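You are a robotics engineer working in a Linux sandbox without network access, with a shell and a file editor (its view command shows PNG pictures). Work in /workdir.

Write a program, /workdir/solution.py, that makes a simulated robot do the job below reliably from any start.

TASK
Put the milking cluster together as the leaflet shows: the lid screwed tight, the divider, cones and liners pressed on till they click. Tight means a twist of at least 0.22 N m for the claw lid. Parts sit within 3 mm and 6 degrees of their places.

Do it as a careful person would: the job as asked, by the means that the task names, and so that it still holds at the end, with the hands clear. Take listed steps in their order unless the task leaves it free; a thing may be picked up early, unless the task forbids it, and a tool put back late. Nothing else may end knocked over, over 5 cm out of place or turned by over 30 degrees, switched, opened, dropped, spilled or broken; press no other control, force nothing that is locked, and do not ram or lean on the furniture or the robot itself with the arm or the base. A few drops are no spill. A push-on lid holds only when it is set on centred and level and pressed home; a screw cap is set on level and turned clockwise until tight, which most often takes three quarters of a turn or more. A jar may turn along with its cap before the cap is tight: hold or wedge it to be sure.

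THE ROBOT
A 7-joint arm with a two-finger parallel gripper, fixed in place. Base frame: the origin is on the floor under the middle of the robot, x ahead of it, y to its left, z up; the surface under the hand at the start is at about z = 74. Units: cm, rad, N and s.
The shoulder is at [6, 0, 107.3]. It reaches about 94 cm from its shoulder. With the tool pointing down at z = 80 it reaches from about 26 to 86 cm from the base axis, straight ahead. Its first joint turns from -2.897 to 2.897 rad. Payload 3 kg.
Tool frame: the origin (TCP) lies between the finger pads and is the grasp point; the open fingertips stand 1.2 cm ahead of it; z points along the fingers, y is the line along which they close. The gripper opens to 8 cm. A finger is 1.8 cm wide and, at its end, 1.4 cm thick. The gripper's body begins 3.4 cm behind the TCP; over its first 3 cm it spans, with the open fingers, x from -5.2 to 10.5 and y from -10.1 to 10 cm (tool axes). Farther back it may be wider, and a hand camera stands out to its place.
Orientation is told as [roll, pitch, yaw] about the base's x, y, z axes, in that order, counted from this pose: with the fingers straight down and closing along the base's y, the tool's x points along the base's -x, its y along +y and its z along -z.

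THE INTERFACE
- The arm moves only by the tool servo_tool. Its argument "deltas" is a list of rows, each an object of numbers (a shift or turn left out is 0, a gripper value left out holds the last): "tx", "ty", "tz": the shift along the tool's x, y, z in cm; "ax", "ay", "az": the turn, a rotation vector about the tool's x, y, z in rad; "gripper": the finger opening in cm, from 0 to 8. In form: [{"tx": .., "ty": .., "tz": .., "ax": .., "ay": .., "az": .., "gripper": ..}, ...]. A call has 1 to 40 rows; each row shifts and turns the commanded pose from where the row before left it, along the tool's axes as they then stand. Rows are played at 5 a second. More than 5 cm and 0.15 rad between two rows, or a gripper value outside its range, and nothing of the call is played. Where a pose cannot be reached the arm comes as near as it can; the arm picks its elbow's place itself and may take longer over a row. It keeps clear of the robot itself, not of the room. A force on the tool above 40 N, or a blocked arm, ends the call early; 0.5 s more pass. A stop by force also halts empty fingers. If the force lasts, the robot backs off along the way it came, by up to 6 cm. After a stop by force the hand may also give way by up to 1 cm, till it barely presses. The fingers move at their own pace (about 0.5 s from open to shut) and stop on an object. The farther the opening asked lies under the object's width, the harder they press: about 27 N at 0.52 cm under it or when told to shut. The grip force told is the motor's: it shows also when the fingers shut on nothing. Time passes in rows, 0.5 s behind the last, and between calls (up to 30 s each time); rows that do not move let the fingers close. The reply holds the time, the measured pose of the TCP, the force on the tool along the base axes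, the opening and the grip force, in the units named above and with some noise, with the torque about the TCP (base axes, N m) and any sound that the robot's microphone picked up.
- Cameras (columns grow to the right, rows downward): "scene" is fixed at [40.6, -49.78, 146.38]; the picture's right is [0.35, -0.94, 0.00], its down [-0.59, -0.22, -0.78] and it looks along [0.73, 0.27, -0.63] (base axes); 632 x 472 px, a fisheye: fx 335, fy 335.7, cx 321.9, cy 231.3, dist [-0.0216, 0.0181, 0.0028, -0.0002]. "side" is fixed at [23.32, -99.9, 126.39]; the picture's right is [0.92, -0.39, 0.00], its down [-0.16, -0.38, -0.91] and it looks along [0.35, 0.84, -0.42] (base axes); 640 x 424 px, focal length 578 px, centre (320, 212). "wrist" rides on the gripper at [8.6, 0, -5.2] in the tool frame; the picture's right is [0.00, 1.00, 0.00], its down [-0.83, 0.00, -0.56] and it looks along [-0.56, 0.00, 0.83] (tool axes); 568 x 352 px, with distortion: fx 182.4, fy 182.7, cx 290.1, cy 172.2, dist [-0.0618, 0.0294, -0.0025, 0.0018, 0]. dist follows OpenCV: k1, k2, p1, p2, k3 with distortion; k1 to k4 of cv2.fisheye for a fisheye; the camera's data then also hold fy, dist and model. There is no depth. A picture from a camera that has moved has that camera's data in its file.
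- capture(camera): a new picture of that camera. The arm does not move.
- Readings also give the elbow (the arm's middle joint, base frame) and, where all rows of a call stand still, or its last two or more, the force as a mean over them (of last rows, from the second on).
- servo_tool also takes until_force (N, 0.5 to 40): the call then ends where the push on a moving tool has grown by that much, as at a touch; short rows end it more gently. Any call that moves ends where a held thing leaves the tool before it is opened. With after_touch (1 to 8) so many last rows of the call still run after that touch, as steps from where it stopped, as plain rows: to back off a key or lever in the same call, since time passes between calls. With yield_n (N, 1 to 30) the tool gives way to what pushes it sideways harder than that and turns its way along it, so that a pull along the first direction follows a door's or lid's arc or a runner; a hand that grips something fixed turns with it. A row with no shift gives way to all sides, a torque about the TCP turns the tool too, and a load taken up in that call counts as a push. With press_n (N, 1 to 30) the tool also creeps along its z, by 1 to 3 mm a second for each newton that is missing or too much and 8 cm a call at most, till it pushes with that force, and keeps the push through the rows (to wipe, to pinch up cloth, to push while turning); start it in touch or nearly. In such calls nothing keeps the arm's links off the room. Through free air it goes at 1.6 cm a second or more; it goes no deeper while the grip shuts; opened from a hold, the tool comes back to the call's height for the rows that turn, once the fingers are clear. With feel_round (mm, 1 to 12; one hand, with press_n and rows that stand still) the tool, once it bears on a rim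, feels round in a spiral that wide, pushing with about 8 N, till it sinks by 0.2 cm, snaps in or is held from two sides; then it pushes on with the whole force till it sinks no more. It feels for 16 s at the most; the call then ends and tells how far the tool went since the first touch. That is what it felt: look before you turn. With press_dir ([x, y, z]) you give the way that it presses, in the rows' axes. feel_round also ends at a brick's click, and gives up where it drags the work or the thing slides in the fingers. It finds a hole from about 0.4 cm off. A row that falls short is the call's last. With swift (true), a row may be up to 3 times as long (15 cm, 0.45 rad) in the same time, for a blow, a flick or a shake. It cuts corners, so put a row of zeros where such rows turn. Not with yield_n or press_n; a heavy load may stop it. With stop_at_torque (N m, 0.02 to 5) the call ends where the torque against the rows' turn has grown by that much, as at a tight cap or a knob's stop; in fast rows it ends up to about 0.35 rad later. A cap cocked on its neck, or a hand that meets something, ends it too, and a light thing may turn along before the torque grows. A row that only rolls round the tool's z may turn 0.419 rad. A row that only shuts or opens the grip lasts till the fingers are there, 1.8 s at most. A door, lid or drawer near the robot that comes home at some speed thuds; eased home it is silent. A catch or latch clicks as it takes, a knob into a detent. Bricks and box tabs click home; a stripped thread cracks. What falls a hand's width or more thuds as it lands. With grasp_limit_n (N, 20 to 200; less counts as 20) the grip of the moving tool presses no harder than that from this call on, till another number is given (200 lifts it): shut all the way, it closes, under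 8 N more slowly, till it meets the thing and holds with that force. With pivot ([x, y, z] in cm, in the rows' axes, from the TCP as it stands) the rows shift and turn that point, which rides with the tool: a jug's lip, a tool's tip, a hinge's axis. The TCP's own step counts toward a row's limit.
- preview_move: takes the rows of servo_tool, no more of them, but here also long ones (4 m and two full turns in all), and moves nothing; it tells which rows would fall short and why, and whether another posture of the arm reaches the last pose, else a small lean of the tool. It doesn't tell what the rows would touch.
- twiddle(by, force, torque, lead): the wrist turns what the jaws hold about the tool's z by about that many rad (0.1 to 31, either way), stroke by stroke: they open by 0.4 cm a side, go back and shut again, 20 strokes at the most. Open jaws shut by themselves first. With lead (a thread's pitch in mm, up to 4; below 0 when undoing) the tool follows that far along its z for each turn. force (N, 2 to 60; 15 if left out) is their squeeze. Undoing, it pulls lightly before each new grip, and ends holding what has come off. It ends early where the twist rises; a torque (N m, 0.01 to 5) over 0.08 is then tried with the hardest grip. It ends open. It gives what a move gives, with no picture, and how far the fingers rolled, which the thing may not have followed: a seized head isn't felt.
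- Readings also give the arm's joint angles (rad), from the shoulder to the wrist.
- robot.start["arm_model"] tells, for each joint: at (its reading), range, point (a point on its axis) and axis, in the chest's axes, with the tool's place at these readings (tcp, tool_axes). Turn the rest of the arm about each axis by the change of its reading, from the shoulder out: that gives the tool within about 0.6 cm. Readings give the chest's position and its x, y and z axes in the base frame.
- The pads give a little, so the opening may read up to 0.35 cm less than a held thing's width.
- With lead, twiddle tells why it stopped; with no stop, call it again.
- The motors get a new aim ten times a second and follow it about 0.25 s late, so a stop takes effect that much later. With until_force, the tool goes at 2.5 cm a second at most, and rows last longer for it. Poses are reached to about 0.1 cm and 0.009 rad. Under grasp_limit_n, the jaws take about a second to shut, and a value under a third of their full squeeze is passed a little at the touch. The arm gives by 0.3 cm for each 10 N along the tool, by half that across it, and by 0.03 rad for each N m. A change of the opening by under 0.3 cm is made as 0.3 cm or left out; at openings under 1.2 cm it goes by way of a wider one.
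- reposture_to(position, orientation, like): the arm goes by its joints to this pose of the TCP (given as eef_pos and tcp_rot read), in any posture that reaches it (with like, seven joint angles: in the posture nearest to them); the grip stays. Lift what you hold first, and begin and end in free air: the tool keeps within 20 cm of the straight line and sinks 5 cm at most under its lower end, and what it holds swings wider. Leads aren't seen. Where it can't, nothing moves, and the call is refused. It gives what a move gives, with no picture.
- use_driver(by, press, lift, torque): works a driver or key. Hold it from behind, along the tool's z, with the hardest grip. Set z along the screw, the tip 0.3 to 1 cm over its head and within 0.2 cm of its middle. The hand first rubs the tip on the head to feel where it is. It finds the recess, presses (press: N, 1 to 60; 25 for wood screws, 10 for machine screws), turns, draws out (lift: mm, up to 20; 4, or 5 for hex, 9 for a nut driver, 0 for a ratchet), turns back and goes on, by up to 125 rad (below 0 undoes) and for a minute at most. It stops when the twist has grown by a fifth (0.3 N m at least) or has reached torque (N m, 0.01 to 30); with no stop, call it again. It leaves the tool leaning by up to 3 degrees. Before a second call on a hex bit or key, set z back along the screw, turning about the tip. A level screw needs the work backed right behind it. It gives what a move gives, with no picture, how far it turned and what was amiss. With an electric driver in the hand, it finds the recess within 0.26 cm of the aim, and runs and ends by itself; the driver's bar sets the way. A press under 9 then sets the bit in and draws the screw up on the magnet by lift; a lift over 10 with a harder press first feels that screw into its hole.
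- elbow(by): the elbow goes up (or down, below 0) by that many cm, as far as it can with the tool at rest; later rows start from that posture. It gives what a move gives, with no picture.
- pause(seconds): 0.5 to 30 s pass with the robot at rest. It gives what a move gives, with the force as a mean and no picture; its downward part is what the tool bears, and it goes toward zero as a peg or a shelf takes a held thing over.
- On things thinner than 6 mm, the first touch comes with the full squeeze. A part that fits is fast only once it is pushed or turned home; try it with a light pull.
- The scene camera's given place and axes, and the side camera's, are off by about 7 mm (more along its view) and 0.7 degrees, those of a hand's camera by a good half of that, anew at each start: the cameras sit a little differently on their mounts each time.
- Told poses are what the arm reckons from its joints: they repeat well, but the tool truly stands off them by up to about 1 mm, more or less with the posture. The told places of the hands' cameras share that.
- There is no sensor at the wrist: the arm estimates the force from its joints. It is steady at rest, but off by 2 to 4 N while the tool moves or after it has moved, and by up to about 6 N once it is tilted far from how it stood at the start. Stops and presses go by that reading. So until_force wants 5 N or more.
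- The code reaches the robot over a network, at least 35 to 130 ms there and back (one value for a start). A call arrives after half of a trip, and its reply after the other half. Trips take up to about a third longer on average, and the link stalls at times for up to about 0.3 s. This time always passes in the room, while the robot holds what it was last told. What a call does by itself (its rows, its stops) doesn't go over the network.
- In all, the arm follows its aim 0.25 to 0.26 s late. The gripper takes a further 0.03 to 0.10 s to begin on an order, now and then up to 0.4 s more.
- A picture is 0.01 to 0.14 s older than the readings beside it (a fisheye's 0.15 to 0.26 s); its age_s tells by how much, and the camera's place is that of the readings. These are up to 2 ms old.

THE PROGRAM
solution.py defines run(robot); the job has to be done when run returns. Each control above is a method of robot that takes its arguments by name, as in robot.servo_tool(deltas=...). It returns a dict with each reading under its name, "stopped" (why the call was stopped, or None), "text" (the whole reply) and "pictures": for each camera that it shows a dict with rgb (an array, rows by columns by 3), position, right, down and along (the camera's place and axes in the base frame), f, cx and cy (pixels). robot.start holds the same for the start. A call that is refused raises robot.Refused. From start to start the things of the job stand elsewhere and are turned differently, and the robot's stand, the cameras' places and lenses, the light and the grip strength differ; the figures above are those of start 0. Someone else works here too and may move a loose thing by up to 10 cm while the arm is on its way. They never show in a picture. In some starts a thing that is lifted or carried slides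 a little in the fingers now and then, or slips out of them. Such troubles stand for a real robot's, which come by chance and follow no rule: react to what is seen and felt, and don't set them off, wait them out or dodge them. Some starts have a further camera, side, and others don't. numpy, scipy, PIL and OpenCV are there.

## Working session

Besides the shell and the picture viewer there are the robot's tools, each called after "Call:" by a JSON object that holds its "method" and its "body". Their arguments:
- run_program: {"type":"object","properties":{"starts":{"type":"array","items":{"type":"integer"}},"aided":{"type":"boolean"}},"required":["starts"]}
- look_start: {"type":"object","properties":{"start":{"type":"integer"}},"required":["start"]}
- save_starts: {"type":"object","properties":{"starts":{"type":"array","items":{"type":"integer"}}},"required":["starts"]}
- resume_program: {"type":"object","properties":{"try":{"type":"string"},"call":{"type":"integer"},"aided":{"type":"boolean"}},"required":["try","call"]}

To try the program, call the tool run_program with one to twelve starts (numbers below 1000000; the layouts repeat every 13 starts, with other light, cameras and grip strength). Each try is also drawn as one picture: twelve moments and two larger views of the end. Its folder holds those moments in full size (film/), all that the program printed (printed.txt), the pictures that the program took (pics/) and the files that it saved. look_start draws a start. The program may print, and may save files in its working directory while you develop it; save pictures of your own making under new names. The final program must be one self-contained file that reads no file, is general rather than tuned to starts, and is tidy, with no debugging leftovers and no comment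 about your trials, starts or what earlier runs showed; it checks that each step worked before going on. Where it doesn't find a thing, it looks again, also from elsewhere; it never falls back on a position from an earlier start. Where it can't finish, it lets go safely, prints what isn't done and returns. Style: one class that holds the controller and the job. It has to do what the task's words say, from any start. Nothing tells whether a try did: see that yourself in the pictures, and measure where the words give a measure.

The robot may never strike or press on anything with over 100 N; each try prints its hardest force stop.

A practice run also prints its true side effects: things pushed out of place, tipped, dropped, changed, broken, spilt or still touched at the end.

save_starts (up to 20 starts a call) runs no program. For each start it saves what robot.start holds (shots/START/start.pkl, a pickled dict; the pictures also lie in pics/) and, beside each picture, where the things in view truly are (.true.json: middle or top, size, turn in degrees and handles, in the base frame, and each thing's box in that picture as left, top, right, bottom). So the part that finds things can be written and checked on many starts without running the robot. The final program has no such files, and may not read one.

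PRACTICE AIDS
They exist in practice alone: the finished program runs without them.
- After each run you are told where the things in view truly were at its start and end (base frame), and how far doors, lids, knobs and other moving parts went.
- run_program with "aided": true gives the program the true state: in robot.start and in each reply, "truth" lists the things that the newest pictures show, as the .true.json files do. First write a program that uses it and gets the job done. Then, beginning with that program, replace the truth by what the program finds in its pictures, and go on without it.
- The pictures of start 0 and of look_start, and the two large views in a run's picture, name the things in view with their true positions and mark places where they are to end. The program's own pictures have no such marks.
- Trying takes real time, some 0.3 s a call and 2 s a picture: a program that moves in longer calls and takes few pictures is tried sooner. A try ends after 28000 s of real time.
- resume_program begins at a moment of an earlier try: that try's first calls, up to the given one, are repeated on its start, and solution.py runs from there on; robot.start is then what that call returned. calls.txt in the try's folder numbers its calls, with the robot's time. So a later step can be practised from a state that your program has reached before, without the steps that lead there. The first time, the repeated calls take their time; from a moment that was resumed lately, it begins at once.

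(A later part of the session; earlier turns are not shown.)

View /workdir/v/side.png

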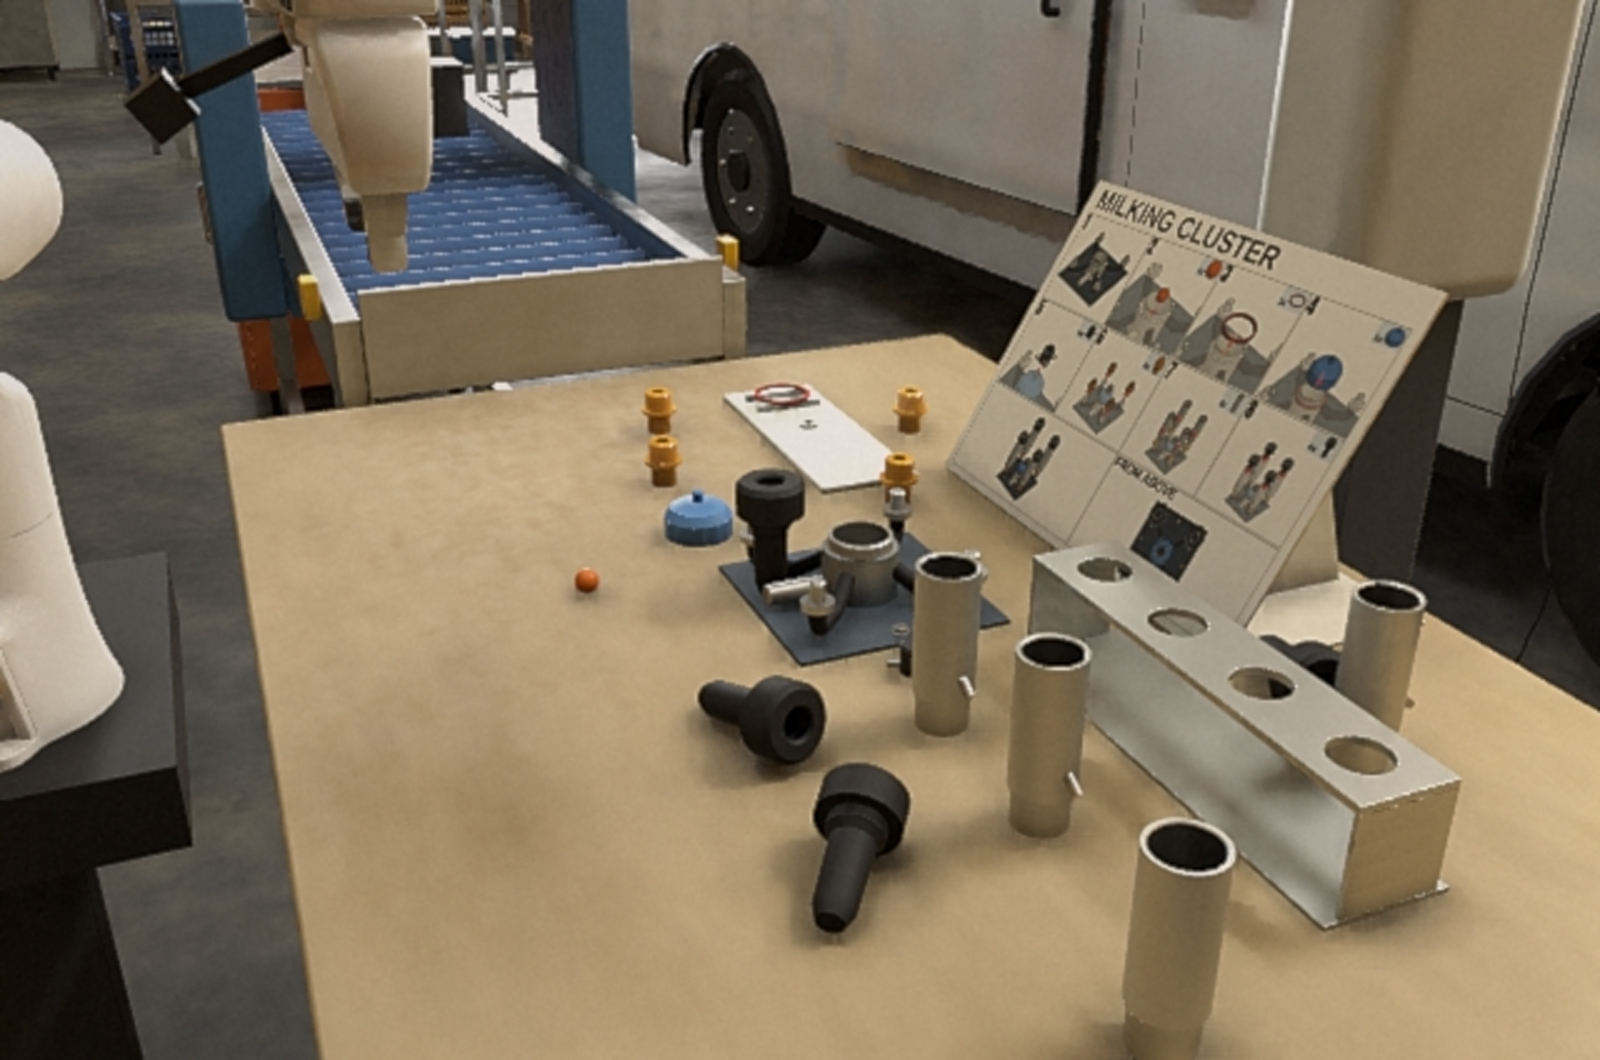

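View /workdir/v/scene.png

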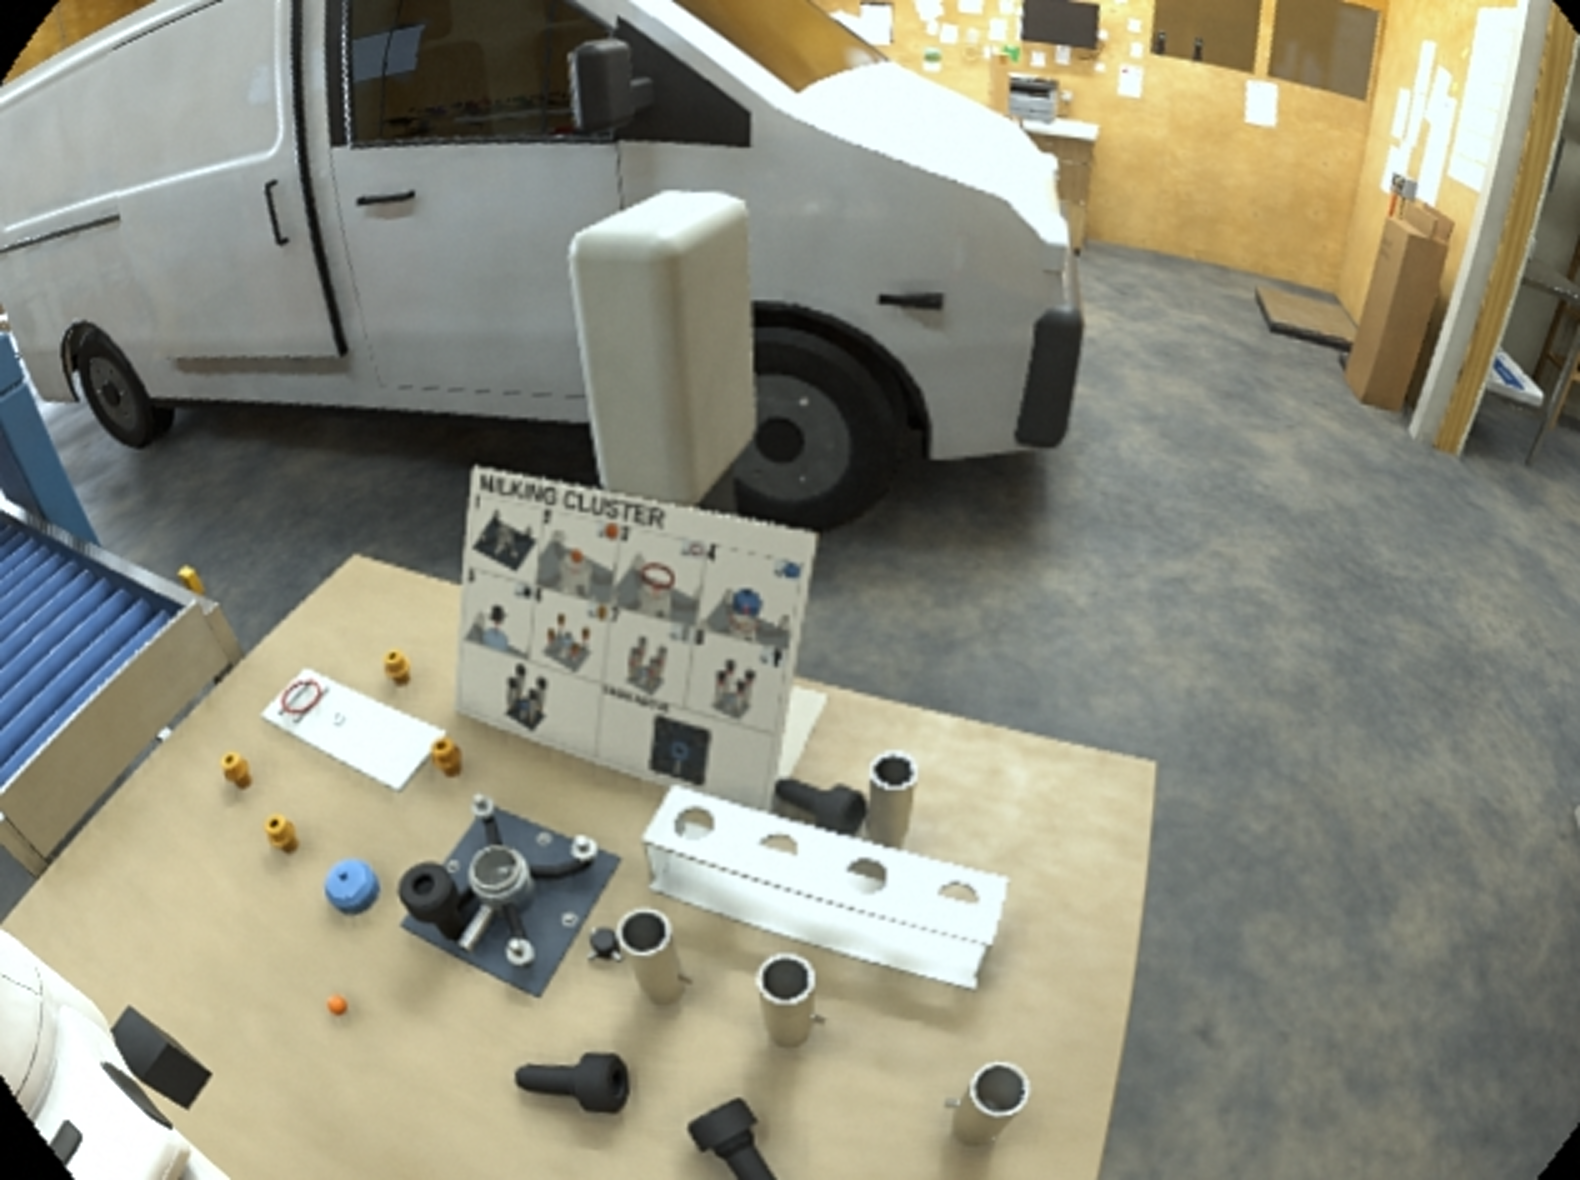

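```bash
cd /workdir; python3 -c "
import cv2,numpy as np,os
for g,ss in enumerate([(1,2,3,4),(5,6,7,8),(9,10,11,12)]):
    rows=[]
    for s in ss:
        ims=[]
        for c in ['scene','side','wrist']:
            im=cv2.imread(f'shots/{s}/pics/000_{c}.png')
            pad=np.zeros((480,640,3),np.uint8)
            if im is not None:
                h,w=im.shape[:2]; print(s,c,w,h)
                k=min(640/w,480/h); im=cv2.resize(im,None,fx=k,fy=k); h,w=im.shape[:2]; pad[:h,:w]=im
            ims.append(pad)
        rows.append(np.hstack(ims))
    cv2.imwrite(f'v/all{g}.png',np.vstack(rows))
"; for s in 1 2 3 4 5 6 7 8 9 10 11 12; do cat shots/$s/pics/000_wrist.json; echo; cat shots/$s/pics/000_scene.json; echo; python3 -c "
import pickle
s=pickle.load(open('shots/$s/start.pkl','rb'))
print(s['eef_pos'],s['tcp_rot'],s['joint angles'],s['chest position'])"; done
```

```text
1 scene 632 472
1 side 640 424
1 wrist 568 352
2 scene 632 472
2 side 640 424
2 wrist 568 352
3 scene 632 472
3 side 640 424
3 wrist 568 352
4 scene 632 472
4 side 640 424
4 wrist 568 352
5 scene 632 472
5 side 640 424
5 wrist 568 352
6 scene 632 472
6 side 640 424
6 wrist 568 352
7 scene 632 472
7 side 640 424
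7 wrist 568 352
8 scene 632 472
8 side 640 424
8 wrist 568 352
9 scene 632 472
9 side 640 424
9 wrist 568 352
10 scene 632 472
10 side 640 424
10 wrist 568 352
11 scene 632 472
11 side 640 424
11 wrist 568 352
12 scene 632 472
12 side 640 424
12 wrist 568 352
{"position": [30.59, 28.6, 114.48], "right": [0.0012, 1.0, 0.0014], "down": [0.8273, -0.0018, 0.5618], "along": [0.5618, 0.0006, -0.8273], "f": 182.4, "cx": 290.1, "cy": 172.2, "fy": 182.7, "dist": [-0.0618, 0.0294, -0.0025, 0.0018, 0], "model": "radial", "age_s": 0.118}
{"position": [40.68, 64.76, 130.54], "right": [-0.3398, -0.9405, 0.0], "down": [-0.4224, 0.1526, -0.8935], "along": [0.8403, -0.3036, -0.4491], "f": 335.0, "cx": 321.9, "cy": 231.3, "fy": 335.7, "dist": [-0.0216, 0.0181, 0.0028, -0.0002], "model": "fisheye", "age_s": 0.188}
[39.13, 28.65, 109.28] [0.0, 0.002, 0.0] [0.693, -0.347, 0.017, 2.382, 0.009, 1.107, 0.707] [0.02, 0.01, 107.31]
{"position": [37.52, 22.42, 105.32], "right": [-0.0028, 1.0, -0.0014], "down": [0.826, 0.0031, 0.5637], "along": [0.5637, 0.0004, -0.826], "f": 182.4, "cx": 290.1, "cy": 172.2, "fy": 182.7, "dist": [-0.0618, 0.0294, -0.0025, 0.0018, 0], "model": "radial", "age_s": 0.021}
{"position": [40.29, -49.94, 146.14], "right": [0.2154, -0.9765, 0.0], "down": [-0.9083, -0.2004, -0.3673], "along": [0.3587, 0.0791, -0.9301], "f": 335.0, "cx": 321.9, "cy": 231.3, "fy": 335.7, "dist": [-0.0216, 0.0181, 0.0028, -0.0002], "model": "fisheye", "age_s": 0.163}
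[46.18, 22.52, 100.14] [0.0, -0.002, 0.002] [0.51, -0.168, 0.002, 2.456, 0.0, 0.853, 0.51] [0.0, -0.01, 107.31]
{"position": [33.6, -24.04, 105.83], "right": [-0.0016, 1.0, 0.0003], "down": [0.8258, 0.0012, 0.564], "along": [0.564, 0.0012, -0.8258], "f": 182.4, "cx": 290.1, "cy": 172.2, "fy": 182.7, "dist": [-0.0618, 0.0294, -0.0025, 0.0018, 0], "model": "radial", "age_s": 0.099}
{"position": [40.36, 49.5, 130.37], "right": [-0.814, -0.5809, 0.0], "down": [-0.3765, 0.5275, -0.7616], "along": [0.4424, -0.6199, -0.6481], "f": 335.0, "cx": 321.9, "cy": 231.3, "fy": 335.7, "dist": [-0.0216, 0.0181, 0.0028, -0.0002], "model": "fisheye", "age_s": 0.209}
[42.16, -23.99, 100.62] [0.0, 0.0, 0.002] [0.225, -0.363, -0.803, 2.52, -0.33, 0.904, -0.335] [0.01, 0.02, 107.29]
{"position": [35.82, 11.19, 110.52], "right": [-0.0006, 1.0, 0.0007], "down": [0.8289, 0.0001, 0.5594], "along": [0.5594, 0.0009, -0.8289], "f": 182.4, "cx": 290.1, "cy": 172.2, "fy": 182.7, "dist": [-0.0618, 0.0294, -0.0025, 0.0018, 0], "model": "radial", "age_s": 0.091}
{"position": [22.34, -49.26, 130.85], "right": [0.9064, -0.4224, 0.0], "down": [-0.0253, -0.0544, -0.9982], "along": [0.4216, 0.9048, -0.06], "f": 335.0, "cx": 321.9, "cy": 231.3, "fy": 335.7, "dist": [-0.0216, 0.0181, 0.0028, -0.0002], "model": "fisheye", "age_s": 0.261}
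[44.45, 11.25, 105.25] [0.0, 0.004, 0.0] [0.251, -0.426, 0.031, 2.56, 0.016, 1.011, 0.272] [-0.0, -0.02, 107.3]
{"position": [29.77, -27.34, 114.72], "right": [0.0012, 1.0, 0.0002], "down": [0.8264, -0.0011, 0.5631], "along": [0.5631, -0.0005, -0.8264], "f": 182.4, "cx": 290.1, "cy": 172.2, "fy": 182.7, "dist": [-0.0618, 0.0294, -0.0025, 0.0018, 0], "model": "radial", "age_s": 0.048}
{"position": [40.32, -64.28, 146.7], "right": [0.9153, -0.4027, 0.0], "down": [-0.0973, -0.2211, -0.9704], "along": [0.3907, 0.8882, -0.2416], "f": 335.0, "cx": 321.9, "cy": 231.3, "fy": 335.7, "dist": [-0.0216, 0.0181, 0.0028, -0.0002], "model": "fisheye", "age_s": 0.186}
[38.43, -27.37, 109.54] [0.002, 0.0, -0.002] [0.183, -0.569, -0.78, 2.398, -0.417, 1.203, -0.351] [-0.01, -0.01, 107.29]
{"position": [33.73, 23.47, 105.98], "right": [-0.0011, 1.0, 0.0008], "down": [0.8271, 0.0005, 0.5621], "along": [0.5621, 0.0013, -0.8271], "f": 182.4, "cx": 290.1, "cy": 172.2, "fy": 182.7, "dist": [-0.0618, 0.0294, -0.0025, 0.0018, 0], "model": "radial", "age_s": 0.111}
{"position": [40.33, -49.26, 130.78], "right": [0.9121, -0.41, 0.0], "down": [-0.0575, -0.128, -0.9901], "along": [0.406, 0.903, -0.1403], "f": 335.0, "cx": 321.9, "cy": 231.3, "fy": 335.7, "dist": [-0.0216, 0.0181, 0.0028, -0.0002], "model": "fisheye", "age_s": 0.247}
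[42.43, 23.54, 100.86] [0.0, 0.0, 0.0] [0.567, -0.26, 0.007, 2.529, 0.002, 0.871, 0.572] [0.0, 0.03, 107.31]
{"position": [37.93, 19.98, 114.0], "right": [-0.0006, 1.0, 0.0001], "down": [0.8254, 0.0004, 0.5645], "along": [0.5645, 0.0004, -0.8254], "f": 182.4, "cx": 290.1, "cy": 172.2, "fy": 182.7, "dist": [-0.0618, 0.0294, -0.0025, 0.0018, 0], "model": "radial", "age_s": 0.028}
{"position": [22.13, -49.3, 146.5], "right": [0.983, -0.1835, 0.0], "down": [-0.0904, -0.4845, -0.8701], "along": [0.1596, 0.8553, -0.4929], "f": 335.0, "cx": 321.9, "cy": 231.3, "fy": 335.7, "dist": [-0.0216, 0.0181, 0.0028, -0.0002], "model": "fisheye", "age_s": 0.216}
[46.6, 19.94, 108.8] [0.0, -0.002, 0.0] [0.447, -0.3, 0.009, 2.351, 0.003, 1.089, 0.454] [0.0, 0.01, 107.31]
{"position": [32.66, 5.83, 106.29], "right": [-0.0, 1.0, -0.0004], "down": [0.8273, 0.0001, 0.5618], "along": [0.5618, -0.0003, -0.8273], "f": 182.4, "cx": 290.1, "cy": 172.2, "fy": 182.7, "dist": [-0.0618, 0.0294, -0.0025, 0.0018, 0], "model": "radial", "age_s": 0.095}
{"position": [40.31, 49.33, 130.56], "right": [-0.9082, -0.4185, 0.0], "down": [-0.175, 0.3797, -0.9084], "along": [0.3802, -0.825, -0.4181], "f": 335.0, "cx": 321.9, "cy": 231.3, "fy": 335.7, "dist": [-0.0216, 0.0181, 0.0028, -0.0002], "model": "fisheye", "age_s": 0.206}
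[41.28, 5.79, 101.09] [0.0, 0.0, 0.0] [0.14, -0.517, 0.024, 2.749, 0.016, 0.911, 0.152] [0.01, -0.02, 107.3]
{"position": [34.5, 22.33, 109.54], "right": [0.0021, 1.0, -0.0006], "down": [0.8258, -0.0014, 0.5639], "along": [0.5639, -0.0016, -0.8259], "f": 182.4, "cx": 290.1, "cy": 172.2, "fy": 182.7, "dist": [-0.0618, 0.0294, -0.0025, 0.0018, 0], "model": "radial", "age_s": 0.039}
{"position": [40.32, -49.25, 130.82], "right": [0.9177, -0.3972, 0.0], "down": [-0.0363, -0.0838, -0.9958], "along": [0.3956, 0.9139, -0.0913], "f": 335.0, "cx": 321.9, "cy": 231.3, "fy": 335.7, "dist": [-0.0216, 0.0181, 0.0028, -0.0002], "model": "fisheye", "age_s": 0.248}
[43.08, 22.34, 104.37] [0.0, 0.0, 0.0] [0.515, -0.312, 0.026, 2.484, 0.01, 0.97, 0.536] [-0.01, 0.01, 107.3]
{"position": [39.75, -20.65, 106.66], "right": [0.0024, 1.0, -0.0009], "down": [0.8263, -0.0015, 0.5632], "along": [0.5632, -0.0021, -0.8263], "f": 182.4, "cx": 290.1, "cy": 172.2, "fy": 182.7, "dist": [-0.0618, 0.0294, -0.0025, 0.0018, 0], "model": "radial", "age_s": 0.028}
{"position": [5.09, 64.28, 130.54], "right": [-0.9921, -0.1252, 0.0], "down": [-0.0559, 0.4428, -0.8949], "along": [0.112, -0.8879, -0.4463], "f": 335.0, "cx": 321.9, "cy": 231.3, "fy": 335.7, "dist": [-0.0216, 0.0181, 0.0028, -0.0002], "model": "fisheye", "age_s": 0.178}
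[48.48, -20.62, 101.48] [0.0, -0.002, 0.0] [0.466, -0.248, -0.899, 2.396, -0.244, 0.915, -0.267] [-0.01, 0.01, 107.3]
{"position": [28.63, 15.78, 115.88], "right": [-0.0009, 1.0, -0.0009], "down": [0.826, 0.0013, 0.5636], "along": [0.5636, -0.0003, -0.826], "f": 182.4, "cx": 290.1, "cy": 172.2, "fy": 182.7, "dist": [-0.0618, 0.0294, -0.0025, 0.0018, 0], "model": "radial", "age_s": 0.111}
{"position": [40.63, 49.85, 146.4], "right": [-0.2334, -0.9724, 0.0], "down": [-0.5928, 0.1423, -0.7927], "along": [0.7708, -0.185, -0.6096], "f": 335.0, "cx": 321.9, "cy": 231.3, "fy": 335.7, "dist": [-0.0216, 0.0181, 0.0028, -0.0002], "model": "fisheye", "age_s": 0.227}
[37.32, 15.84, 110.68] [0.0, 0.0, 0.0] [0.452, -0.648, 0.014, 2.587, 0.009, 1.203, 0.461] [-0.01, -0.01, 107.3]
{"position": [39.81, 25.56, 108.18], "right": [0.0013, 1.0, 0.0004], "down": [0.8266, -0.0012, 0.5627], "along": [0.5627, -0.0003, -0.8266], "f": 182.4, "cx": 290.1, "cy": 172.2, "fy": 182.7, "dist": [-0.0618, 0.0294, -0.0025, 0.0018, 0], "model": "radial", "age_s": 0.027}
{"position": [39.97, -49.75, 146.13], "right": [0.9934, 0.1149, 0.0], "down": [0.1093, -0.9452, -0.3078], "along": [-0.0354, 0.3057, -0.9515], "f": 335.0, "cx": 321.9, "cy": 231.3, "fy": 335.7, "dist": [-0.0216, 0.0181, 0.0028, -0.0002], "model": "fisheye", "age_s": 0.176}
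[48.5, 25.51, 103.0] [0.0, 0.0, -0.002] [0.539, -0.106, 0.002, 2.306, 0.0, 0.942, 0.541] [0.02, -0.0, 107.3]
```

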